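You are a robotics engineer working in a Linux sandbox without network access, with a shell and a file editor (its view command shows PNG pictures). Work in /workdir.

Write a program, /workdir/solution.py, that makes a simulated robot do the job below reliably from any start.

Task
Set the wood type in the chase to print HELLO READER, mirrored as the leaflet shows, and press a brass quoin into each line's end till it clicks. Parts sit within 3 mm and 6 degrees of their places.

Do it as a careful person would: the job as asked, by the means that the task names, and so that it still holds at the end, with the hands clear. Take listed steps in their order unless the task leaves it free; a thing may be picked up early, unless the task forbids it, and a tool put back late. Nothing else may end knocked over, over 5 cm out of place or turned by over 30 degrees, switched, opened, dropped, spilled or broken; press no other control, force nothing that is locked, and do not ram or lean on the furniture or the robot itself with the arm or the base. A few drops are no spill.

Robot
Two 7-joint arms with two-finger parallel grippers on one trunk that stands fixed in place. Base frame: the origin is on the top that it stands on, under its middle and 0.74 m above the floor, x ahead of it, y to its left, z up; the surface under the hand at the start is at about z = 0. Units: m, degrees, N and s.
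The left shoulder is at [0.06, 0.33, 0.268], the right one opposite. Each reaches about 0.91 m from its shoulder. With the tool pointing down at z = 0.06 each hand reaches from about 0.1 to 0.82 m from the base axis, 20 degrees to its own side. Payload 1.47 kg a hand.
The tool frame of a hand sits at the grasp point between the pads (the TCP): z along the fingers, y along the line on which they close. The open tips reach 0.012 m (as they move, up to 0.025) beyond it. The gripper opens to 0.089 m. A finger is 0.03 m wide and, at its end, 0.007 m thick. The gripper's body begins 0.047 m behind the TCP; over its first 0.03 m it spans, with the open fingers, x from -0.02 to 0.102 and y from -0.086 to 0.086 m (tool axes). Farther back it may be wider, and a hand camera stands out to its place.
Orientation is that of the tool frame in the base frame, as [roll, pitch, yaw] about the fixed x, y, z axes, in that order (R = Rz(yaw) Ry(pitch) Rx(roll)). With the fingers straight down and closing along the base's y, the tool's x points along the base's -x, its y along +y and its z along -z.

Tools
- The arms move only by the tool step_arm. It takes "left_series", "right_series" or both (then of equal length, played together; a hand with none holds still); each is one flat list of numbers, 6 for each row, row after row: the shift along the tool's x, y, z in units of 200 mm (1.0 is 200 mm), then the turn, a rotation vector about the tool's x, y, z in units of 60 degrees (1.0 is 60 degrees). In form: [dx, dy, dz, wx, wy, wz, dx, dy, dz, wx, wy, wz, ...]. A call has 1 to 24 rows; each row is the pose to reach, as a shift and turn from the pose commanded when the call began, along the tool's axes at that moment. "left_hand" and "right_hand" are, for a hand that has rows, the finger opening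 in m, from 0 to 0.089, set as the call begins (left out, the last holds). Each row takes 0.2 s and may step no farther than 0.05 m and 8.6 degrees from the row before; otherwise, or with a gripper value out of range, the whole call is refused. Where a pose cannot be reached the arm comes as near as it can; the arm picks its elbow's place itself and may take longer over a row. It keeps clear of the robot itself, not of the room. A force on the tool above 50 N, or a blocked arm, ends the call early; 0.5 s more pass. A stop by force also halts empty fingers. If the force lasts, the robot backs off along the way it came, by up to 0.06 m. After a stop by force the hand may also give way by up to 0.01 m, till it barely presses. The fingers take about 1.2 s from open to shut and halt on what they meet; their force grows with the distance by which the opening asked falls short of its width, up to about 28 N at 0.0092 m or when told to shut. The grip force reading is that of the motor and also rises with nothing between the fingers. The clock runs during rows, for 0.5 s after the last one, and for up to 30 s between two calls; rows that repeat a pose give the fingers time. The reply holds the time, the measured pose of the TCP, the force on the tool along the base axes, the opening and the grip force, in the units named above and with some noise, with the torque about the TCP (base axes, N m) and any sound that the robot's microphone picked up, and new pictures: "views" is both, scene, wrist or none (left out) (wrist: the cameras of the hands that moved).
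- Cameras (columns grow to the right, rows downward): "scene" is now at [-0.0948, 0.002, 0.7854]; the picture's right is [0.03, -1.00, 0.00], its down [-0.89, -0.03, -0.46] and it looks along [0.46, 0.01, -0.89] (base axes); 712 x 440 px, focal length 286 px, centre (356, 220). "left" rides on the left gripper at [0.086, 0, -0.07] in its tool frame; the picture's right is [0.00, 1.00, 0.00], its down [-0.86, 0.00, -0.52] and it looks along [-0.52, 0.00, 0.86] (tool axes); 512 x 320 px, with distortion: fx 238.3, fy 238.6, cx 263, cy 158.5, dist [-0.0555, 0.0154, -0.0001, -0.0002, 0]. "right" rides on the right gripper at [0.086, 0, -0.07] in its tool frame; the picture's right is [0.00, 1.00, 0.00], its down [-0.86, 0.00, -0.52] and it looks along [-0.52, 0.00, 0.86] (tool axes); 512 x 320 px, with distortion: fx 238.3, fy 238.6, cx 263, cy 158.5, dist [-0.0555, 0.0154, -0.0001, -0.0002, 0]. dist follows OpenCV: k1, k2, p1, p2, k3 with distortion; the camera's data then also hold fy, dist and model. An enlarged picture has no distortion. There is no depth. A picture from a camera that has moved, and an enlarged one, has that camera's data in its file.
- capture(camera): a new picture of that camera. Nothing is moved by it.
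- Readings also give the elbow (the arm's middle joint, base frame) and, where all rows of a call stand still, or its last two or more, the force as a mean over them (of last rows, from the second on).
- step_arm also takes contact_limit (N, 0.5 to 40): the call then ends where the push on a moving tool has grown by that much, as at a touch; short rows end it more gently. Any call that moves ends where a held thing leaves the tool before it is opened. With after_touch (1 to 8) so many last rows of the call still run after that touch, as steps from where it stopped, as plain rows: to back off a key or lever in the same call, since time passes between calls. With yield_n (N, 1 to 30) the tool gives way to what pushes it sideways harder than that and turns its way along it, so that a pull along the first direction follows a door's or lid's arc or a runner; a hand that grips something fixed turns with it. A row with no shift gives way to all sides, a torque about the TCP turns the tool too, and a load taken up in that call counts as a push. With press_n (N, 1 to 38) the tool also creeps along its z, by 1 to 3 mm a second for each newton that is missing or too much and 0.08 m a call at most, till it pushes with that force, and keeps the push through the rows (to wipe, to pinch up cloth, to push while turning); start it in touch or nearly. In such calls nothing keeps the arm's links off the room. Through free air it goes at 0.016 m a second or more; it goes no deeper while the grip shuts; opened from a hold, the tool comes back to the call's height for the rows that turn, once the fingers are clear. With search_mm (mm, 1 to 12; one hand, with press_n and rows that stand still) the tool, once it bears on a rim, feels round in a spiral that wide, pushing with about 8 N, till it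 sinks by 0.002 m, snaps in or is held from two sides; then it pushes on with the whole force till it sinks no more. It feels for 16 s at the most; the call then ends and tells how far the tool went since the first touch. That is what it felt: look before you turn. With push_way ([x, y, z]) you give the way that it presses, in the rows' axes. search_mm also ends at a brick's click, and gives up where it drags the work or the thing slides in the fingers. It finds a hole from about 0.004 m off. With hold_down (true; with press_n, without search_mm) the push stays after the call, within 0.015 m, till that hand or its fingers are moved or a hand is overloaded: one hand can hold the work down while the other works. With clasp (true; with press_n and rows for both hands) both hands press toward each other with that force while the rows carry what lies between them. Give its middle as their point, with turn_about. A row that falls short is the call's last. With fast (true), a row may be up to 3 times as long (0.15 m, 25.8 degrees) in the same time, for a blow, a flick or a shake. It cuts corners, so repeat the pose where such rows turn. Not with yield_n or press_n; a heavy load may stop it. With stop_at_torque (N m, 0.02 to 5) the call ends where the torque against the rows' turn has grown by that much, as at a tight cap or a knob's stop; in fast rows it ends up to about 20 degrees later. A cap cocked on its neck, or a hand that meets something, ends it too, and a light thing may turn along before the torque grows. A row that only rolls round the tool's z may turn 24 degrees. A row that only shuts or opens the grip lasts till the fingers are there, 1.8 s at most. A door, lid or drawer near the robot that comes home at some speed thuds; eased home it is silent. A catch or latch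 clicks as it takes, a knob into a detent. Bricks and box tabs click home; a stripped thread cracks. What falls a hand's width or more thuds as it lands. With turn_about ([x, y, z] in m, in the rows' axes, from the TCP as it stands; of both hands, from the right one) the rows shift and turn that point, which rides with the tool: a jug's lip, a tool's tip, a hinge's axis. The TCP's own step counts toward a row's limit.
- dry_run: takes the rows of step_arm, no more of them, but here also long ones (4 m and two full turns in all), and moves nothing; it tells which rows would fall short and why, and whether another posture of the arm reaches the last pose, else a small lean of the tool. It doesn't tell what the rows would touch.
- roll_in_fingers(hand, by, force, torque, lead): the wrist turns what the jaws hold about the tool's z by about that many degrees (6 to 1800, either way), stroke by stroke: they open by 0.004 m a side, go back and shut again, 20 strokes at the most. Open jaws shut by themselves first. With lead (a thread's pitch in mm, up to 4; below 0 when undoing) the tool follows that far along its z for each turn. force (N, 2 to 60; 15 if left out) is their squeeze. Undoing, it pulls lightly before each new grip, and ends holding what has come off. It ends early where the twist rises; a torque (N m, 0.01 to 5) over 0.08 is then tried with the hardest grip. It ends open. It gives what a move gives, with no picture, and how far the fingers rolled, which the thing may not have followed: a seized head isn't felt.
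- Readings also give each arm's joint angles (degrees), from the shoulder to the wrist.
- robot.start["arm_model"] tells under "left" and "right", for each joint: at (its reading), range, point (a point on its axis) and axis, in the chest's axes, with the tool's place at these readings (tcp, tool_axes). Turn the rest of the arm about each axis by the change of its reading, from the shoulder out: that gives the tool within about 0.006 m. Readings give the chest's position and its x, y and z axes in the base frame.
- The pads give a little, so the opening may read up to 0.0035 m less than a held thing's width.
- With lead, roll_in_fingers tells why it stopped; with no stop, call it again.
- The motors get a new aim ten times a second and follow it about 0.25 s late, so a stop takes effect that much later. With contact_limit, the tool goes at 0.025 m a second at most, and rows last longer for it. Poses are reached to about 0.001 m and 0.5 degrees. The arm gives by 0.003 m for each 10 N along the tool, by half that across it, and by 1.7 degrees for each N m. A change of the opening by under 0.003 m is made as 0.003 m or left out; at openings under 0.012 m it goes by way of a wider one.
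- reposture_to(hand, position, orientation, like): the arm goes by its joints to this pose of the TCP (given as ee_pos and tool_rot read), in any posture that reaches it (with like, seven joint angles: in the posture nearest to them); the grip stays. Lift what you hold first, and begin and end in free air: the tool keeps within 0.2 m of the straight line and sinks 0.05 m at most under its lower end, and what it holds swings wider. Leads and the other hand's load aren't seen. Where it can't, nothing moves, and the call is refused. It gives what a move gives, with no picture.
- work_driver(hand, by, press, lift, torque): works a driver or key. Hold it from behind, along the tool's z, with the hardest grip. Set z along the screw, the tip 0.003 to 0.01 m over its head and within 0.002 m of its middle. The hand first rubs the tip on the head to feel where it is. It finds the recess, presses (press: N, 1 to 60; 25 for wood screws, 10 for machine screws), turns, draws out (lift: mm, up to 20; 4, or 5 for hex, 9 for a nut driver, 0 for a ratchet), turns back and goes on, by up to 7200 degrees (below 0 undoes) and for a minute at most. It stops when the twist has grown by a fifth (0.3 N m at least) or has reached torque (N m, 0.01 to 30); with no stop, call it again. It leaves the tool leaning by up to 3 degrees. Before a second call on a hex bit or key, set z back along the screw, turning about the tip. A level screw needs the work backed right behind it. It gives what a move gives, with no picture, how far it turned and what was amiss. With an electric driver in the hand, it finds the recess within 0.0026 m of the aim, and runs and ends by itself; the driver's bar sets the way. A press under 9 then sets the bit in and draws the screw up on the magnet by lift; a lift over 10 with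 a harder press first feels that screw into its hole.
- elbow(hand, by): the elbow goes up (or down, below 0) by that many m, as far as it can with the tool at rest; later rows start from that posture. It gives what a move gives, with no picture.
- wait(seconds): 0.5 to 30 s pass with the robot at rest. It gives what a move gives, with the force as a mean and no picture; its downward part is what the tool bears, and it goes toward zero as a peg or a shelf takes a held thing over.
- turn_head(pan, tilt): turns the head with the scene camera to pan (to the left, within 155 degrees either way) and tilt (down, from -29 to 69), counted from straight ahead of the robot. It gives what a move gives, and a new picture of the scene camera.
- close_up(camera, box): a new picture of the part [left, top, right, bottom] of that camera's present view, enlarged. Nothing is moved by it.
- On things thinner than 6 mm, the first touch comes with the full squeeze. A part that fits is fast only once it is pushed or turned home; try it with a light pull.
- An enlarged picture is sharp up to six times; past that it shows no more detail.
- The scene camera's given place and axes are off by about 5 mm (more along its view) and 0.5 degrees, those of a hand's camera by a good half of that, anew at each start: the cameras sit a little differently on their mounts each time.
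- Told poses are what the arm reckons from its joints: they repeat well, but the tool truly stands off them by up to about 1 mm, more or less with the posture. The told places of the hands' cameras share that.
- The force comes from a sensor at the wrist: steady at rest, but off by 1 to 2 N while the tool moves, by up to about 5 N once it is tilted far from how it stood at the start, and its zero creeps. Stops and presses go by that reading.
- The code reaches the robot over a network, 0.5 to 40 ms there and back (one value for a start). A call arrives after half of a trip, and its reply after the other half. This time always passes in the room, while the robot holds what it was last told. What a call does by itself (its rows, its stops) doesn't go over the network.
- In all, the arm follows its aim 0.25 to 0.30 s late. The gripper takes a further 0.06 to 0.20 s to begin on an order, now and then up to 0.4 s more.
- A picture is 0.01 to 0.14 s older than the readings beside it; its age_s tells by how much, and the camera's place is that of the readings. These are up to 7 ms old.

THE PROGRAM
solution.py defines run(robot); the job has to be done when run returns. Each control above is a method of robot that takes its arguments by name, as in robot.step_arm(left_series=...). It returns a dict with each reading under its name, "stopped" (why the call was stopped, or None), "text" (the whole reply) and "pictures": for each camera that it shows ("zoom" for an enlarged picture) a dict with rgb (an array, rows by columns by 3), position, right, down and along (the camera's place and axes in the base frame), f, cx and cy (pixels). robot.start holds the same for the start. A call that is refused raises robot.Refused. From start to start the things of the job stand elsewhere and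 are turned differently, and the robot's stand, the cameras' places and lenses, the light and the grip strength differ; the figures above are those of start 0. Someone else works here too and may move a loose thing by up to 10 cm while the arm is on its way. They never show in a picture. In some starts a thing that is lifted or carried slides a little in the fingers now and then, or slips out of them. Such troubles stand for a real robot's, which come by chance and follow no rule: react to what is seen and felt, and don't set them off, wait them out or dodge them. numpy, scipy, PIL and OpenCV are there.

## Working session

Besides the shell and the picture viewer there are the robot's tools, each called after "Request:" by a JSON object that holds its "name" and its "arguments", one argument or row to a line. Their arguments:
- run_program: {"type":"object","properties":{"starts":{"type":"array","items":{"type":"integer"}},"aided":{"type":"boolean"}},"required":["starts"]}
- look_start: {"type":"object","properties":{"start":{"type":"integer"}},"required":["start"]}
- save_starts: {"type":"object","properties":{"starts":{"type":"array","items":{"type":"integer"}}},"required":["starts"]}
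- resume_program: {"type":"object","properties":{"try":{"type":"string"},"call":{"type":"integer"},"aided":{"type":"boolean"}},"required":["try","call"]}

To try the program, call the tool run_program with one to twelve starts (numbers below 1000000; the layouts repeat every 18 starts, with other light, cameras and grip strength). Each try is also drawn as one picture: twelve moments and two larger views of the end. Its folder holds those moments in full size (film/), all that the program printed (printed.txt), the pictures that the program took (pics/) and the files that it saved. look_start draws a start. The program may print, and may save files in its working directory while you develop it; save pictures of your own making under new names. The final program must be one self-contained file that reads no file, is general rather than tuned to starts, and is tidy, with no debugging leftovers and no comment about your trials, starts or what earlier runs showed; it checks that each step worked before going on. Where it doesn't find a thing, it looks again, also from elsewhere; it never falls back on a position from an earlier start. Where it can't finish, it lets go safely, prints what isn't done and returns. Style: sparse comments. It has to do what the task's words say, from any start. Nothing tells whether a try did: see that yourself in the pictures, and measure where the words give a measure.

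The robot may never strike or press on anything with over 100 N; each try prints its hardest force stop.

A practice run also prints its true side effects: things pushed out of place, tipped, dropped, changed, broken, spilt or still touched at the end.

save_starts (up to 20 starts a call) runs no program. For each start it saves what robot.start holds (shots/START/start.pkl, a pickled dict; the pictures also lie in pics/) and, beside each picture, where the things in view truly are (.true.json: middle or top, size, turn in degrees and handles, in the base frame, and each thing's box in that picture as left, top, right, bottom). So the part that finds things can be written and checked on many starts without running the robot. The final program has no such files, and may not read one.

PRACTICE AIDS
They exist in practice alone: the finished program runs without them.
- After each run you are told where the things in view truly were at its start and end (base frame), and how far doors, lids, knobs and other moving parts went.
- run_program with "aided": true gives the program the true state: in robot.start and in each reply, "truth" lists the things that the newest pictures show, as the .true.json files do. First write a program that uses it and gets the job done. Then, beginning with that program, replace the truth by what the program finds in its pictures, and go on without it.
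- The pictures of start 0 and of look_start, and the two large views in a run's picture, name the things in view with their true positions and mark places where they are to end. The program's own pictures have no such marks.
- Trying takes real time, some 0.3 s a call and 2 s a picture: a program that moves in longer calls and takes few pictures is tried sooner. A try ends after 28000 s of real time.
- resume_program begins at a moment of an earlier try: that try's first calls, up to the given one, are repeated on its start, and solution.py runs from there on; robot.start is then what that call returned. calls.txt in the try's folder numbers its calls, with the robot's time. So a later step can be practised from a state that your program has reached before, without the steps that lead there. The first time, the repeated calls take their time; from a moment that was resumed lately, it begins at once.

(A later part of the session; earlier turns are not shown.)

```bash
cd /workdir && sed -n 1,290p src/e_task.py
```

```text
# ---------------------------------------------------------------- knowing the table

class Place:
    """Where a part belongs, in the chase's frame; part is the one that has been set there."""

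    def __init__(self, kind, row, along):
        self.kind, self.row, self.part = kind, row, None
        quoin = kind == QUOIN
        self.T = SHAPES[kind].resting(np.eye(3), [along, SLOTS[row, :, 1].mean()], BED + quoin * 0.5 * MM)
        self.entry = shifted(self.T, [0 if quoin else -3 * MM, 0, 0])

    def __str__(self):
        return f"the {self.kind} of {LINES[self.row]}"


def places():
    """The leaflet's order: each line from right to left, then its quoin."""
    for row, (line, ((left, _), (right, _))) in enumerate(zip(LINES, SLOTS)):
        for letter in line:
            yield Place(letter, row, right - WIDTH[letter] / 2)
            right -= WIDTH[letter]
        yield Place(QUOIN, row, (left + right) / 2)


class Bench:
    """What is known of the table, and the ways to look at it and to move over it."""

    def __init__(self, robot):
        self.body = Body(robot)
        CLOCK[1] = self.body  #D
        self.eyes = Eyes(self.body)
        self.places = list(places())
        self.parts = []
        self.scenery = [TABLE, *MAST]
        self.resting = {hand: self.body.joints(hand) for hand in HANDS}
        self.active = None
        self.chase = self.leaflet = self.area = self.spots = None

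    def set_parts(self):
        return [place.part for place in self.places if place.part]

    def missing(self):
        return Counter(place.kind for place in self.places if not place.part) - Counter(part.kind for part in self.parts)

    def obstacles(self, hand, without=None):
        arms = self.body.arms
        return [*self.scenery, *(arm.column for arm in arms.values()), *arms[other(hand)].boxes(self.resting[other(hand)]),
                *(part_box(part) for part in self.parts + self.set_parts() if part is not without)]

    def routes(self, hand, goal, shape, then=(), without=None, start=None):
        q, T = start or (self.body.joints(hand), self.body.tool(hand))
        return routes(self.body.arms[hand], q, T, goal, shape, self.obstacles(hand, without), then)

    def travel(self, hand, goal, shape, then=(), without=None, opening=None):
        """Goes to the goal by a clear path; gives False, without moving, where there is none."""
        for path, _ in itertools.islice(self.routes(hand, goal, shape, then, without), 3):
            if self.body.reaches(hand, path + list(then)):
                told = self.body.arms[hand].follow(self.body.joints(hand), path)[0]  #D
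                stopped = self.body.follow(hand, path + [goal], opening)
                log("  travel", hand[0], len(path), np.degrees(self.body.joints(hand)).round(), np.degrees(told - self.body.joints(hand)).round(), stopped or "")  #D
                if stopped:
                    raise Trouble("stopped on the way: " + stopped)
                return True
        return False

    def unfold(self, hand, shape):
        """Takes the hand to some high, upright pose on its way home."""
        tool = self.body.tool(hand)
        keep(noway=(hand, self.body.joints(hand), tool, shape, self.obstacles(hand)), start={k: v for k, v in self.body.robot.start.items() if k != "pictures"}); log("NOWAY to park", hand)  #D
        for height, share, spin in itertools.product((0.3, 0.15), (0.5, 0), (0, 90, -90)):
            at = tool[:2, 3] + share * (PARKED[hand] - tool)[:2, 3]
            if self.travel(hand, pose(pointing_down(yaw_of(tool) + spin), [*at, max(height, tool[2, 3])]), shape):
                return

    def park(self, hand):
        shape = hand_balls(round(self.body.opening(hand), 3))
        for _ in range(3):
            parked = self.travel(hand, PARKED[hand], shape)
            if not parked:
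                self.unfold(hand, shape)
            self.body.raise_elbow(hand)
            self.resting[hand] = self.body.joints(hand)
            if parked:
                return
        raise Trouble("no way to park")

    def use(self, hand):
        """Parks whichever other hand is at work."""
        if self.active not in (hand, None):
            self.park(self.active)
        self.active = hand

    def hands_for(self, point):
        return sorted(HANDS, key=lambda hand: self.effort(hand, point))

    def effort(self, hand, point):
        return (hand != self.active) + 10 * max(apart(point, self.body.arms[hand].shoulder) - 0.55, 0)

    def clear_view(self):
        for hand in HANDS:
            tool = self.body.tool(hand)
            self.body.go(hand, shifted(tool, UP * max(0.42 - tool[2, 3], 0)), step=0.03)
            self.resting[hand] = self.body.joints(hand)
        waiting = list(HANDS)
        for hand in HANDS * 2:
            if hand in waiting:
                with contextlib.suppress(Trouble):
                    self.park(hand)
                    waiting.remove(hand)
        if waiting:
            raise Trouble("no way to park")

    def find_chase(self):
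        """Gives the wide views in which it was found."""
        for pan in (None, 0, -35, 35):
            if pan is not None:
                self.eyes.turn_head(pan, 60)
            views = {camera: self.eyes.wide(camera) for camera in CAMERAS}
            for camera, view in views.items():
                fits = [fit_outline(view, CHASE_OUTLINE, T, ON_TABLE, (8, 5, 3)) for T in chase_guesses(view)]
                T = max(fits, key=lambda fit: fit[1])[0]
                closer = self.eyes.look(camera, apply(T, rectangle(CHASE * 1.3, RIM)))
                T, share = max((fit_outline(closer, CHASE_OUTLINE, T @ half, ON_TABLE, (6, 4, 2.5))
                                for half in (np.eye(4), HALF_TURN)), key=lambda fit: fit[1])
                log("chase", camera, [round(f[1], 2) for f in fits], T, share)  #D
                if share > 0.5:
                    self.chase = T
                    return views
        raise Trouble("the chase is not in sight")

    def find_scenery(self, views):
        for camera, view in views.items():
            view.camera = view.told @ self.eyes.mounts[camera]
        self.leaflet, share = find_leaflet(views.values(), self.chase)
        log("leaflet", inv(self.chase) @ self.leaflet, share)  #D
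        behind = apply(inv(self.chase) @ self.leaflet, [0, LEAFLET_DEPTH + 0.02, 0])[1]
        self.scenery = [TABLE, *MAST,
                        box(self.chase, (*CHASE[0], -1), (*CHASE[1], RIM - 2.5 * MM)),
                        box(self.chase, (-0.116, -0.012, -1), (0.116, 0.012, 0.012)),
                        box(self.leaflet @ PAGE, (*SHEET[0], -0.12), (*SHEET[2], 0), 8 * MM),
                        box(self.chase, (-2, behind, -1), (2, 2, 2))]
        grid = np.stack(np.meshgrid(np.arange(-0.48, 0.49, 0.03), np.arange(-0.33, 0.3, 0.03), [0.02]), -1).reshape(-1, 3)
        self.area = apply(self.chase, grid)
        self.area = self.area[(clearance(self.scenery[-2:], self.area[:, None], 0.0) > 0) & (self.area[:, 0] > -0.05)]
        for camera, view in views.items():
            for T, size in find_clutter(view, [apply(self.leaflet, LEAFLET)]):
                if apply(inv(self.chase), T[:3, 3])[1] < behind:
                    log("clutter", camera, T, size * 1000)  #D
                    self.scenery.append(box(T, size * [-1, -1, -1], size, 5 * MM))

    def calibration_poses(self, hand):
        side = np.sign(self.body.arms[hand].shoulder[1])
        return [self.eyes.viewpoint(hand, apply(self.chase, UP * RIM), heading(self.chase[:3, 1]) + side * angle, *rest)
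                for angle, *rest in ((90, 0, 0.19), (0, 25, 0.3), (-90, 0, 0.19), (-170, 15, 0.22), (45, 0, 0.22), (-45, 0, 0.22))]

    def calibrate(self, hand):
        """Finds how the hand's camera truly sits, and where the chase truly lies, from views of several sides."""
        self.use(hand)
        sightings = []
        for goal in self.calibration_poses(hand):
            if not self.travel(hand, goal, hand_balls(OPEN), opening=OPEN):
                continue
            view = self.eyes.look(hand, apply(self.chase, rectangle(CHASE * 1.1, RIM)))
            T, share = fit_chase(view, self.chase, view.cover(self.body.fingers(hand), 2 * MM))
            log("calibration view", hand, goal, T, share)  #D
            if share > 0.5:
                sightings.append((view, T))
            for three in itertools.combinations(sightings, 3):
                mount, chase, rms = solve_mount(three, self.chase, MOUNT, ON_TABLE)
                log("mount", hand, chase, mount[:3, 3] * 1000, rotvec(mount[:3, :3]) * 1000, rms)  #D
                if rms < 0.7:
                    self.eyes.mounts[hand], self.chase = mount, chase
                    return

    def read(self, camera, view, middle, half):
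        """The loose parts that the view shows within so far of the middle."""
        solids = [apply(self.leaflet, LEAFLET), *(part.corners for part in self.set_parts())]
        hidden = view.cover(solids + (self.body.fingers(camera) if camera in HANDS else []))
        found = read_letters(view, pose(at=[*middle[:2], 11.5 * MM]) @ FACE, half, hidden)
        plates = [apply(self.chase, rectangle(span, BED)) for span in PLATES]
        hidden |= view.cover([part.corners for part in found], MM) | view.cover(plates, 4 * MM)
        return found + read_quoins(view, hidden)

    def notice(self, found):
        """Takes sightings into the list of parts, unless a finer or better one tells the same."""
        for part in found:
            known = [old for old in self.parts if apart(old.at, part.at) < 18 * MM]
            if not any(old.grain < 0.6 * part.grain and old.kind == part.kind and apart(old.at, part.at) < 8 * MM
                       or part.grain > 0.6 * MM and old.grain < np.inf and old.score > part.score for old in known):
                self.parts = [old for old in self.parts if old not in known] + [part]

    def scan(self, camera, points):
        for view in self.eyes.tiles(camera, points):
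            shown = points[view.inside(view.project(points), -20)]
            if len(shown):
                middle = (shown.min(0) + shown.max(0)) / 2
                found = self.read(camera, view, middle, np.ptp(shown, axis=0).max() / 2 + 0.02)
                log("scan", camera, " ".join("%s%.2f(%.0f,%.0f)" % (p.kind[0], p.score, *p.at[:2] * 1000) for p in found))  #D
                self.notice([part for part in found if apart(part.at, self.area).min() < 0.03])

    def survey(self):
        self.use(None)
        for camera in CAMERAS:
            self.scan(camera, self.area)

    def look_round(self, point):
        """Scans the table round the point from a hand brought near it."""
        for hand in self.hands_for(point):
            now = yaw_of(self.body.tool(hand))
            for yaw, lean in itertools.product((now, heading(point), now + 90, now - 90, now + 180), (15, 0)):
                goal = self.eyes.viewpoint(hand, np.r_[point[:2], 0.02], yaw, lean, 0.34)
                if next(self.routes(hand, goal, hand_balls(OPEN)), None):
                    self.use(hand)
                    if self.travel(hand, goal, hand_balls(OPEN), opening=OPEN):
                        return self.scan(hand, self.area[apart(self.area, point) < 0.2])

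    def search(self, point=None):
        """Looks for what is missing: round the point, then with all cameras, then in each nook of the table."""
        if point is not None and self.missing():
            self.look_round(point)
        if self.missing():
            self.survey()
        unseen = self.area
        while self.missing() and len(unseen) > 0.15 * len(self.area):
            log("missing", self.missing())  #D
            point = unseen[np.argmin(apart(unseen, (0.1, self.chase[1, 3] / 2)))]
            self.look_round(point)
            unseen = unseen[apart(unseen, point) > 0.17]

    def settle_in(self):
        self.clear_view()
        views = self.find_chase()
        self.find_scenery(views)
        for hand in HANDS:
            self.calibrate(hand)
        self.use(None)
        view = self.eyes.look("scene", apply(self.chase, rectangle(CHASE * 1.3, RIM)))
        T, share = fit_chase(view, self.chase, None)
        if share > 0.5:
            self.eyes.mounts["scene"] = solve_mount([(view, T)], self.chase, 2 * MOUNT, np.zeros(6))[0]
        log("scene mount", T, share, self.eyes.mounts["scene"][:3, 3] * 1000, rotvec(self.eyes.mounts["scene"][:3, :3]) * 1000)  #D
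        self.find_scenery(views)
        self.search()
        marks = [part.at for part in self.parts] + [arm.shoulder for arm in self.body.arms.values()]
        hull = cv2.convexHull(np.vstack([marks, apply(self.leaflet, LEAFLET[:2])])[:, :2].astype(np.float32))
        self.spots = np.array([at for at in self.area[:, :2] if cv2.pointPolygonTest(hull, at, True) > 0.01])
        log("parts", " ".join("%s%.2f(%.0f,%.0f)" % (p.kind[0], p.score, *p.at[:2] * 1000) for p in self.parts), len(self.spots))  #D


# ---------------------------------------------------------------- the job

class Job(Bench):
    def __init__(self, robot):
        super().__init__(robot)
        self.held = None
        self.failures = []

    # ---- choosing a move

    def reach(self, move):
        """The posture and pose in which the hand has lifted the part, if it can get there."""
        hand, pick = move.hand, move.pick
        if sum(who == hand and np.all(np.less(gap(T, pick), (0.012, 8))) for who, T in self.failures) > 1:
            return None
        boxes, shape = self.obstacles(hand, move.part), hand_balls(move.opening)
        descent = glide(pick @ HOVER, pick, 0.015)
        if room_for(boxes, descent, shape).min() < 0:
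            return None
        lifted = move.lifted(boxes)
        route = next(self.routes(hand, pick @ HOVER, shape, [*descent, lifted], move.part), None)
        return route and (route[1], lifted)

    def plan_setting(self, place, parts):
        options = []
        for part, hand in itertools.product(parts, HANDS):
            tool = self.body.tool(hand)
            for half, (cost, hold), spare in itertools.product((np.eye(4), HALF_TURN)[:1 + part.symmetric],
                                                               setting_holds(part), (12, 6)):
                move = Move(hand, part, half @ hold, round(LENGTH + spare * MM, 3), facing=half)
                distance, angle = gap(tool, move.pick @ HOVER)
                cost = 0.8 * cost + (spare < 12) + self.effort(hand, part.at) + min(distance, 0.3) + angle / 400
                options.append((cost, len(options), move))
        hopeless = set()
        for _, _, move in sorted(options):
            way = (move.hand, move.part, round(yaw_of(move.pick)) % 360, move.facing[0, 0] > 0)
            boxes = self.obstacles(move.hand, move.part)
            if way in hopeless or room_for(boxes, [move.pick], hand_balls(move.opening))[0] < 0:
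                continue
            start, put = self.reach(move), move.over(self.chase @ place.entry)
```

```bash
cd /workdir && sed -n 291,600p src/e_task.py
```

```text
            if start and next(self.routes(move.hand, shifted(put, UP * 0.03), move.load, [put], move.part, start), None):
                return move
            hopeless.add(way)
        return None

    def plan_staging(self, parts):
        for part in parts:
            boxes = self.obstacles(self.active or HANDS[0], part)
            for _, hold, opening, rolled in staging_holds(part, boxes)[:30]:
                for hand in self.hands_for(part.at):
                    move = Move(hand, part, hold, opening, rolled=rolled)
                    start = self.reach(move)
                    if start and next(self.puts(move, start), None) is not None:
                        return move
        return None

    def puts(self, move, start=None):
        """Tool poses that set the part down on an open spot, the handiest first."""
        hand, part = move.hand, move.part
        boxes = self.obstacles(hand, part)
        here = (start[1] if start else self.body.tool(hand)) @ inv(move.hold)
        reach = apart(self.spots, self.body.arms[hand].shoulder)
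        spots = self.spots[(reach > 0.3) & (reach < 0.62)]
        if not len(spots):
            return
        spots = spots[room_for(boxes, [pose(at=[*at, 0]) for at in spots], ELBOW_ROOM) > 0]
        options = [(apart(at, here[:3, 3]) + 2 * apart(at, self.chase[:3, 3]) + abs(spin) / 900, spin, *at)
                   for at in spots for spin in range(-180, 180, 30)]
        after = Part(part.kind, part.shape.resting(levelled(move.rolled), (0, 0)))
        onward = next(setting_holds(after))[1] if after.upright else staging_holds(after, [TABLE])[0][1]
        tried = [(0, part.at)] * np.allclose(move.rolled, part.T[:3, :3])
        for _, spin, *at in sorted(options):
            if len(tried) == 14:
                return
            put = part.shape.resting(about("z", spin) @ move.rolled, at) @ move.hold
            again = pose(about("z", spin), [*at, 0]) @ after.T @ onward
            if any(spin == angle and apart(at, spot) < 0.15 for angle, spot in tried) \
                    or room_for(boxes, [put, backed_off(put), again, again @ HOVER], hand_balls(move.opening)).min() < 0:
                continue
            tried.append((spin, at))
            if next(self.routes(hand, shifted(put, UP * 0.035), move.load, [put, backed_off(put)], part, start), None):
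                yield put

    def plan(self, place):
        parts = sorted((part for part in self.parts if part.kind == place.kind), key=lambda part: (not part.upright, -part.score))
        move = self.plan_setting(place, [part for part in parts if part.upright]) or self.plan_staging(parts)
        if move is None:
            raise Trouble("none can be reached" if parts else "none is in sight")
        return move

    # ---- handling

    def approach(self, move):
        """Goes over the part and looks at it; gives whether the move still suits what is seen."""
        hand, part, planned = move.hand, move.part, move.pick
        self.use(hand)
        if not self.travel(hand, planned @ HOVER, hand_balls(move.opening), [planned], part, move.opening):
            self.failures += [(hand, planned)] * 2
            return False
        view = self.eyes.look(hand, part.at + corners((-0.045, -0.045, 0), (0.045, 0.045, 0)))
        found = self.read(hand, view, part.at, 0.07)
        log("hover", " ".join("%s%.3f(%.1f,%.1f,%.1f)" % (p.kind[0], p.score, *p.at * 1000) for p in found))  #D
        seen = min((new for new in found if new.kind == part.kind and apart(new.at, part.at) < 0.025),
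                   key=lambda new: apart(new.at, part.at), default=None)
        self.parts.remove(part)
        self.notice(found)
        if seen is None:
            self.search(part.at)
            return False
        if (part.symmetric or part.kind == "H" and part.grain < 0.6 * MM) and gap(seen.T @ HALF_TURN, part.T)[1] < 30:
            seen.T = seen.T @ HALF_TURN
        distance, angle = gap(seen.T, part.T)
        move.part = seen
        boxes = self.obstacles(hand, seen)
        log("  off", distance * 1000, angle, room_for(boxes, [move.pick], hand_balls(move.opening))[0] * 1000)  #D
        return distance < 0.012 and angle < 8 and room_for(boxes, [move.pick], hand_balls(move.opening))[0] > -0.5 * MM

    def pick(self, move):
        body, hand = self.body, move.hand
        self.failures.append((hand, move.pick))
        if body.go(hand, move.pick @ HOVER, move.pick, step=0.012, contact_limit=5):
            raise Trouble("the fingers met something")
        body.grip(hand, max(move.width - 10 * MM, 0))
        log("grip", body.opening(hand) * 1000, body.state[hand + "_gripper_force"], body.force(hand))  #D
        if not body.holds(hand, move.width):
            raise Trouble("the grip missed")
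        self.failures.pop()
        self.parts.remove(move.part)
        self.held = move
        stopped = body.go(hand, move.lifted(self.obstacles(hand)), step=0.012)
        self.check_grip(move, stopped)

    def check_grip(self, move, stopped=None):
        if not self.body.holds(move.hand, move.width):
            raise Trouble("it slipped out")
        if stopped:
            raise Trouble(stopped)

    def release(self, move, opening):
        self.body.grip(move.hand, opening)
        self.held = None
        tool = self.body.tool(move.hand)
        self.body.go(move.hand, tool @ pose(at=UP * -0.02), backed_off(tool), step=0.012)

    def set_down(self, move):
        """Stands the held part on an open spot."""
        body, hand = self.body, move.hand
        for put in itertools.islice(self.puts(move), 4):
            if self.travel(hand, shifted(put, UP * 0.035), move.load, [put]):
                self.check_grip(move)
                body.go(hand, shifted(put, UP * -6 * MM), step=0.006, contact_limit=3)
                self.check_grip(move)
                if body.tool(hand)[2, 3] - put[2, 3] > 11 * MM:
                    self.spots = self.spots[apart(self.spots, put[:3, 3]) > 0.07]
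                    body.go(hand, shifted(put, UP * 0.035))
                    log("set down blocked")  #D
                    return self.set_down(move)
                T = body.tool(hand) @ inv(move.hold)
                log("set down", T, (body.tool(hand)[2, 3] - put[2, 3]) * 1000, body.force(hand))  #D
                self.parts.append(Part(move.part.kind, move.part.shape.resting(levelled(T[:3, :3]), T[:3, 3])))
                return self.release(move, move.opening)
        raise Trouble("no room to set it down")

    def sight(self, move, place):
        """The chase's pose as the hand's camera shows it beside the held part."""
        hand, shape = move.hand, move.part.shape
        held = self.body.tool(hand) @ inv(move.hold)
        slot = apply(self.chase @ place.T, corners((-0.035, -0.04, 0), (0.035, 0.04, 0)))
        view = self.eyes.look(hand, np.vstack([apply(held, shape.corners), slot]))
        seen, share = fit_outline(view, shape.outline, held, freedom((4, 1.5, 0), (0, 6, 0)), (4, 2.5, 1.5, 1))
        slid = (inv(held) @ seen)[:3, 3]
        log("held", slid * 1000, gap(held, seen)[1], share)  #D
        if share < 0.3 or abs(slid[0]) > 3 * MM or gap(held, seen)[1] > 6:
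            raise Trouble("it slid in the fingers")
        solids = [apply(seen, shape.corners), *self.body.fingers(hand), *(part.corners for part in self.parts + self.set_parts())]
        chase, share = fit_outline(view, CHASE_OUTLINE, self.chase, freedom((1, 3, 0.5), (0.1, 0.1, 0.5)), (3, 2, 1.2, 0.8),
                                   view.cover(solids, 1.5 * MM))
        across = (inv(self.chase @ place.entry) @ chase @ place.entry)[1, 3] - slid[1] * move.facing[0, 0]
        log("slot", (inv(self.chase @ place.entry) @ chase @ place.entry)[:3, 3] * 1000, share, across * 1000)  #D
        return self.chase @ pose(at=[0, across if share > 0.3 else 0, 0])

    def insert(self, move, place):
        """Lowers the part into its slot, feeling for the way where it lands on an edge."""
        body, hand = self.body, move.hand
        put = move.over(self.chase @ place.entry)
        if not self.travel(hand, shifted(put, UP * 0.03), move.load, [put]):
            raise Trouble("no way to the chase")
        self.check_grip(move)
        chase = self.sight(move, place)
        along, across, height = iter((-1.5, 1.5, -3, 3)), iter((0.7, -0.7, 1.4, -1.4, 2.1, -2.1, 2.8, -2.8)), 0.03
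        offset = np.zeros(3)
        while np.isfinite(offset).all():
            put = move.over(chase @ shifted(place.entry, offset * MM))
            if height < 0.03:
                body.go(hand, shifted(body.tool(hand), UP * 3 * MM))
            body.go(hand, shifted(put, UP * height), shifted(put, UP * -3 * MM), step=0.005, contact_limit=4)
            self.check_grip(move)
            height = body.tool(hand)[2, 3] - put[2, 3] + 3 * MM
            log("insert", offset, height * 1000 - 3, body.force(hand), bool(body.state["stopped"]))  #D
            if height < 10 * MM:
                return chase @ pose(at=offset * [0, MM, 0])
            if height < 18.5 * MM:
                offset[1] = next(across, np.inf)
            else:
                offset[0] = next(along, np.inf)
        raise Trouble("it does not go in")

    def close_up(self, move, place, chase):
        """Slides the letter along the slot till it meets its neighbour."""
        body, hand = self.body, move.hand
        tool = body.tool(hand)
        goal = move.over(chase @ shifted(place.T, [0.6 * MM, 0, 0]))
        goal[2, 3] = tool[2, 3] + 0.8 * MM
        body.go(hand, shifted(tool, UP * 0.8 * MM), goal, step=0.002, contact_limit=10)
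        log("slide", (inv(chase @ place.T) @ body.tool(hand) @ inv(move.hold))[:3, 3] * 1000, body.force(hand), bool(body.state["stopped"]))  #D

    def press_home(self, move, place, chase):
        """Lets go of the quoin and presses on its top with shut fingers till it clicks."""
        body, hand = self.body, move.hand
        body.grip(hand, LENGTH + 8 * MM)
        self.held = None
        touch = pose(body.tool(hand)[:3, :3], apply(chase @ place.T, [-10 * MM, 0, 10 * MM + TIP]))
        body.go(hand, shifted(body.tool(hand), UP * 16 * MM), step=0.008)
        body.grip(hand, 0)
        body.go(hand, shifted(touch, UP * 7 * MM), shifted(touch, UP * -3 * MM), step=0.005, contact_limit=3)
        log("touch", (body.tool(hand)[2, 3] - touch[2, 3]) * 1000, body.force(hand), body.clicked)  #D
        for force in (12, 20, 28, 38, 38):
            body.step(hand, [[0.0] * 6] * 6, press_n=force)
            log("press", force, (body.tool(hand)[2, 3] - touch[2, 3]) * 1000, body.force(hand), body.clicked)  #D
            if body.clicked:
                break
        body.go(hand, shifted(touch, UP * 0.035), step=0.012, opening=0.06)

    def check_place(self, hand, place):
        """Looks at what has been put in; a part that does not sit right counts as loose again."""
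        T = self.chase @ place.T
        view = self.eyes.look(hand, apply(T, corners((-0.04, -0.03, 0.01), (0.04, 0.03, 0.01))))
        if place.kind == QUOIN:
            hidden = view.cover([*self.body.fingers(hand), *(part.corners for part in self.set_parts())], MM)
            seen = Part(QUOIN, *fit_outline(view, SHAPES[QUOIN].outline, T, freedom((3, 1, 0), (0, 0, 3)), (3, 2, 1.2, 0.8), hidden))
            sits = self.body.clicked
        else:
            seen = fit_face(view, place.kind, T, freedom((5, 2, 0), (0, 0, 5)), 1.0)
            seen = fit_face(view, place.kind, seen.T, freedom((5, 2, 0), (0, 0, 5)), 0.45)
            sits = seen.score > 0.85 and gap(seen.T, T)[0] < 3.5 * MM
        log("placed", str(place), inv(T) @ seen.T, seen.score, sits)  #D
        if not sits:
            self.parts.append(seen)
            raise Trouble("it does not sit right")
        place.part = Part(place.kind, T)

    def advance(self, place):
        """One move toward filling the place."""
        move = self.plan(place)
        log("MOVE", str(place), move.hand, "staging" if move.rolled is not None else "direct", move.pick, "lean %.0f" % np.degrees(np.arcsin(move.pick[2, 0])), move.opening, (inv(move.part.T) @ move.pick)[:3, 3] * 1000)  #D
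        if not self.approach(move):
            return
        self.pick(move)
        if move.rolled is not None:
            return self.set_down(move)
        self.body.clicked = False
        chase = self.insert(move, place)
        if place.kind == QUOIN:
            self.press_home(move, place, chase)
        else:
            self.close_up(move, place, chase)
            self.release(move, LENGTH + 8 * MM)
        self.check_place(move.hand, place)

    def let_go(self):
        """Leaves the hand at work empty and off the table; gives the point where it was."""
        hand, move = self.active, self.held
        if hand is None:
            return None
        tool = self.body.tool(hand)
        if move and self.body.holds(hand, move.width):
            self.body.go(hand, raised(tool, move.load, 0.035), step=0.012)
            move.rolled = move.part.T[:3, :3] if move.rolled is None else move.rolled
            self.set_down(move)
            return None
        self.held = None
        self.body.grip(hand, max(self.body.opening(hand), 0.038))
        if tool[2, 3] < 0.07:
            self.body.go(hand, backed_off(tool), step=0.012)
        return tool[:3, 3]

    def fill(self, place):
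        for _ in range(10):
            try:
                self.advance(place)
            except Trouble as trouble:
                print(f"{place}: {trouble}")
                log("TROUBLE", str(trouble))  #D
                self.search(self.let_go())
            if place.part:
                return
        raise Trouble(f"{place} could not be set")

    def do(self):
        self.settle_in()
        for place in self.places:
            self.fill(place)


def run(robot):
    job = Job(robot)
    try:
        job.do()
    except Trouble as trouble:
        print("Stopped:", trouble)
        log("STOPPED", str(trouble))  #D
    finally:  #D
        pickle.dump(LOG, open("log.pkl", "wb"))  #D
    with contextlib.suppress(Trouble):
        job.let_go()
        job.use(None)
    left = [str(place) for place in job.places if not place.part]
    print("Not done: " + ", ".join(left) if left else "Both lines are set and locked.")
    log("END")  #D
```

```bash
cd /workdir && cat dev/lib.py dev/seg.py dev/held.py dev/hov.py dev/mock.py dev/plan_test.py; ls runs/014_start115 | head; du -sh runs
```

```text
import glob,pickle,time,sys,json
for f in sorted(glob.glob('/workdir/src/[a-y]_*.py')): exec(compile(open(f).read(),f,'exec'))
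sys.path.insert(0,'/workdir/dev')
from truths import truth
np.set_printoptions(precision=2,suppress=True,linewidth=200)
I4=np.eye(4)
def mount_of(d): return pose(turn(np.array(d[3:])/1000),np.array(d[:3])/1000)
M0=dict(left=mount_of([1.36,1.57,0.22,-5.47,-3.41,2.01]),right=mount_of([1.03,-1.31,-2.41,-2.67,-2.26,-6.46]))
def draw(im,view,outline,T,col=(255,0,0)):
    k=outline.facing(apply(inv(T),view.eye))
    for p in view.project(apply(T,outline.points[k])):
        if view.inside(p): im[int(round(p[1])),int(round(p[0]))]=col
def label(im,view,P,txt,col=(0,255,0)):
    p=view.project(P); cv2.putText(im,txt,(int(p[0])+8,int(p[1])-8),0,0.4,col,1,cv2.LINE_AA)
def tile(ims,cols,out='/tmp/m.png',scale=1):
    h=max(i.shape[0] for i in ims); w=max(i.shape[1] for i in ims)
    M=np.zeros((h*((len(ims)+cols-1)//cols),w*cols,3),np.uint8)
    for k,i in enumerate(ims): M[k//cols*h:k//cols*h+i.shape[0],k%cols*w:k%cols*w+i.shape[1]]=i
    if scale!=1: M=cv2.resize(M,None,fx=scale,fy=scale,interpolation=cv2.INTER_AREA)
    cv2.imwrite(out,M[...,::-1])
def load_pic(path):
    j=json.load(open(path.replace('.png','.json'))); j['rgb']=cv2.imread(path)[...,::-1].copy(); return j
def load_log(run):
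    L=pickle.load(open(glob.glob(f'/workdir/runs/{run}*/log.pkl')[0],'rb'))
    return L
def view_of(l,mount=None):
    pic=dict(l['view'],rgb=cv2.imdecode(l['view']['rgb'],1)); return View(pic,l['mount'] if mount is None else mount,l['tint'])
def fingers_of(l,o):
    y=o/2/MM; pieces=(((-15,y,-14),(15,y+7,24.5)),((-8,y,-25),(8,y+14,17)),((-9,y,-60),(9,y+30,-20)))
    return [apply(l['tool'],corners(*p)*[1,s,1]*MM) for p in pieces for s in (-1,1)]
from hov import *
def patches(view):
    grain=view.grain(view.cast(view.size/2,0.01))
    small=cv2.resize(np.dstack([view.warmth,np.log(view.rgb.mean(2)+10)/4]),None,fx=grain/0.004,fy=grain/0.004,interpolation=cv2.INTER_AREA)
    from scipy.ndimage import percentile_filter
    back=cv2.resize(percentile_filter(small[...,0],25,size=21,mode='reflect'),tuple(view.size))
    return view.warmth-back
ims=[]
def add(l):
    v=view_of(l); e=patches(v); ims.append(v.rgb.astype(np.uint8)); 
    ims.append(np.dstack([np.clip(e*600,0,255),(e>0.1)*120,(e>0.2)*255]).astype(np.uint8))
L=load_log('014_start115'); add(L[39]); add(L[40])
L=load_log('014_start114'); add(L[45]); add(L[41]); add(L[49])
for s in (109,111,116,117,120): add(hovers('014_start%d'%s)[3]['l'])
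tile(ims,4,scale=0.62)
from lib import *
import re
def helds(run):
    L=load_log(run); tr=open(glob.glob(f'/workdir/runs/{run}*/trace.txt')[0]).read().splitlines()
    out=[]; mv=None
    for i,l in enumerate(tr):
        if ' MOVE ' in l: mv=l
        if '] held' in l:
            p=int(re.search(r' p(\d+)',l).group(1))-1
            kind=mv.split()[5]; nums=[float(x) for x in re.findall(r'-?\d+\.?\d*',mv[mv.rindex('['):])]
            rest=[x for x in tr[i+1:i+14]]
            rest=list(itertools.takewhile(lambda x:' MOVE ' not in x,rest))
            out.append(dict(run=run,l=L[p],kind=kind,off=np.array(nums)/1000,line=l,rest=rest,row=int('READER' in mv),p=p))
    return out
def held_pose(h):
    tool=h['l']['tool']; o=h['off']
    # tool pose in part frame: pointing down with yaw 0 or 180; part x must run along chase +x
    ch=h['chase']; s=np.sign(tool[:3,0]@ch[:3,0]); 
    hold=pose(pointing_down(0 if s>0 else 180),[-abs(o[0]),0,o[2]])
    return tool@inv(hold)
def chase_of(run):
    tr=open(glob.glob(f'/workdir/runs/{run}*/trace.txt')[0]).read()
    m=re.findall(r'\] mount \w+ \((\S+) (\S+) \S+ y(\S+)\)',tr)[-1]
    return pose(about('z',float(m[2])),[float(m[0])/1000,float(m[1])/1000,0])
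def all_helds(runs):
    H=[]
    for r in runs:
        c=chase_of(r)
        for h in helds(r): h['chase']=c; h['T']=held_pose(h); H.append(h)
    return H
if __name__=='__main__':
    ims=[]
    for r,k in (('014_start113',0),('014_start111',1),('014_start118',0),('014_start114',2),('014_start110',3),('014_start116',2)):
        h=all_helds([r])[k]; v=view_of(h['l']); im=v.rgb.astype(np.uint8).copy()
        sh=SHAPES[h['kind']]
        seen,share=fit_outline(v,sh.outline,h['T'],freedom((4,1.5,0),(0,6,0)),(4,2.5,1.5,1))
        draw(im,v,sh.outline,h['T'],(0,255,0)); draw(im,v,sh.outline,seen,(255,0,0))
        print(r,h['line'],h['T'][:3,3]*1000,[ (t['name'],t['centre'],t.get('yaw')) for t in (h['l']['truth'] or []) if t['centre'][2]>0.035 and 'block' in t['name']],im.shape)
        ims.append(im)
    tile(ims,2)
from held import *
def hovers(run):
    L=load_log(run); tr=open(glob.glob(f'/workdir/runs/{run}*/trace.txt')[0]).read().splitlines(); out=[]
    for l in tr:
        if '] hover' in l:
            p=int(re.search(r' p(\d+)',l).group(1))-1
            for k,sc,x,y,z in re.findall(r'(\w)(\d\.\d+)\((\S+?),(\S+?),(\S+?)\)',l):
                at=np.array([x,y,z],float)/1000
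                if not L[p]['truth']: continue
                c=min(L[p]['truth'],key=lambda t:np.linalg.norm(np.array(t['centre'])-at))
                out.append(dict(l=L[p],p=p,k=k,score=float(sc),at=at,c=c))
    return out
if __name__=='__main__':
  for s in range(109,121):
    H=hovers('014_start%d'%s)
    for hand in HANDS:
        E=np.array([(h['at']-h['c']['centre'])@h['l']['tool'][:3,:3]*1000 for h in H if h['l']['camera']==hand and h['k']!='q' and apart(h['at'],h['l']['tool'][:3,3])<0.025 and h['l']['tool'][2,2]<-0.99])
        if len(E): print(s,hand,len(E),E.mean(0)[:2],E.std(0)[:2])
    HH=all_helds(['014_start%d'%s])
    for hand in HANDS:
        E=np.array([(h['T'][:3,3]-min(h['l']['truth'],key=lambda t:np.linalg.norm(np.array(t['centre'])-h['T'][:3,3]))['centre'])@h['l']['tool'][:3,:3]*1000 for h in HH if h['l']['camera']==hand])
        if len(E): print('      held told-true',hand,len(E),E.mean(0),E.std(0))
from lib import *
import os
os.makedirs('/tmp/mock',exist_ok=True); os.chdir('/tmp/mock')
class Refused(Exception): pass
class Robot:
    Refused=Refused
    def __init__(s,start):
        s.start=pickle.load(open(f'/workdir/shots/{start}/start.pkl','rb')); s.st=dict(s.start)
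        s.K={h:Kinematics(s.start,h) for h in HANDS}; s.q={h:np.radians(s.start[h+'_joint angles']) for h in HANDS}
        s.T={h:s.K[h].forward(s.q[h])[0] for h in HANDS}; s.calls=0; s.width=None
    def state(s,stopped=None):
        for h in HANDS:
            s.st[h+'_ee_pos']=s.T[h][:3,3].tolist(); s.st[h+'_tool_rot']=Rotation.from_matrix(s.T[h][:3,:3]).as_euler('xyz',degrees=True).tolist(); s.st[h+'_joint angles']=np.degrees(s.q[h]).tolist()
        s.st.update(stopped=stopped,text='click',heard='snap'); s.calls+=1
        return dict(s.st)
    def step_arm(s,**o):
        for h in HANDS:
            if h+'_series' in o:
                rows=np.array(o[h+'_series']).reshape(-1,6); assert len(rows)<=24
                path=[s.T[h]@pose(turn(np.radians(r[3:]*60)),r[:3]*0.2) for r in rows]
                for A,B in zip([s.T[h]]+path,path):
                    d,a=gap(A,B); assert d<=0.05 and a<=8.6,(d,a)
                f=s.K[h].follow(s.q[h],path)
                if f is None:
                    import traceback; n=max(k for k in range(len(path)) if k==0 or s.K[h].follow(s.q[h],path[:k])); print('   mock: unreachable',[x.name for x in traceback.extract_stack()][-6:-1],n,len(path),np.degrees(s.K[h].follow(s.q[h],path[:n])[0]).round(),path[n][:3,3]); return s.state('blocked')
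                s.q[h]=f[0]; s.T[h]=path[-1]; s.st['time_s']+=0.5+0.2*len(rows)
                if h+'_hand' in o:
                    want=o[h+'_hand']; shut=s.width is not None and want<s.width-0.005
                    s.st[h+'_opening']=s.width if shut else want; s.st[h+'_gripper_force']=25 if shut else 0
        return s.state()
    def dry_run(s,**o): return dict(text='ok')
    def elbow(s,hand,by):
        K=s.K[hand]; q=s.q[hand]
        for _ in range(200):
            T,p,a=K.forward(q); J=np.vstack([np.cross(a,T[:3,3]-p).T,a.T]); n=np.linalg.svd(J)[2][-1]
            z=[K.forward(q+n*d)[1][3,2] for d in (-0.02,0,0.02)]
            if np.argmax(z)==1: break
            f=K.follow(q+n*0.02*(np.argmax(z)-1),[s.T[hand]])
            if f is None: break
            q=f[0]
        s.q[hand]=q; return s.state()
from mock import *
import sys
def true_parts(s):
    out=[]
    for t in truth(s):
        n=t['name'].split()
        if 'block' in n: out.append(Part(n[1].upper(),SHAPES[n[1].upper()].resting(about('z',t['yaw']),t['centre']),1,0.0003))
        if 'quoin' in n:
            foot=about('z',t['yaw'])[:,0]; out.append(Part(QUOIN,SHAPES[QUOIN].resting(np.array([UP,np.cross(-foot,UP),-foot]).T,t['centre']),1,0.0003))
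    return out
class Mock(Job):
    def find_chase(s):
        views={'scene':View(s.body.robot.start['pictures']['scene'],I4)}; v=views['scene']
        s.chase,q=max([fit_outline(v,CHASE_OUTLINE,T,ON_TABLE,(8,5,3)) for T in chase_guesses(v)],key=lambda f:f[1]); return views
    def calibrate(s,hand):
        s.use(hand); middle=apply(s.chase,UP*RIM); n=[]
        for goal in s.calibration_poses(hand):
            if len(n)<3 and s.travel(hand,goal,hand_balls(OPEN),opening=OPEN): n.append(round(yaw_of(goal)))
        s.note.append('%s%s'%(hand[0],n))
    def settle_in(s):
        s.eyes.look=lambda *a: View(s.body.robot.start['pictures']['scene'],I4); Job.settle_in(s)
    def search(s,point=None):
        if not s.parts: s.parts=s.truth
    def approach(s,move):
        s.use(move.hand); s.body.robot.width=move.width
        if not s.travel(move.hand,move.pick@HOVER,hand_balls(move.opening),[move.pick],move.part,move.opening): s.failures+=[(move.hand,move.pick)]*2; s.note.append('NOWAY'); return False
        s.note.append('%s%s%s'%(move.part.kind[0],move.hand[0],'' if move.rolled is None else '*%.0f'%np.degrees(np.arcsin(move.pick[2,0])))+('' if move.opening-move.width>0.01 else 'n'))
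        return True
    def sight(s,move,place): return s.chase
    def check_place(s,hand,place): place.part=Part(place.kind,s.chase@place.T)
    def fill(s,place):
        if not any(p.kind==place.kind for p in s.parts): place.part=Part(place.kind,s.chase@place.T); s.note.append('-'); return
        for _ in range(4):
            t=time.time(); s.advance(place)
            if time.time()-t>5: s.note.append('(%.0fs)'%(time.time()-t))
            if place.part: return
        raise Trouble('loop')
if __name__=='__main__':
  for s in map(int,sys.argv[1:]) if len(sys.argv)>1 else range(18):
    r=Robot(s); j=Mock(r); j.truth=true_parts(s); j.note=[]; t=time.time()
    try: j.do(); j.use(None)
    except Trouble as e: j.note.append('TROUBLE %s'%e)
    print(s,' '.join(j.note),'| %.0fs calls %d sim %.0f'%(time.time()-t,r.calls,r.st['time_s']),flush=True)
calls.txt
film
film.png
log.pkl
pics
printed.txt
solution.py
trace.txt
1.1G	runs
```

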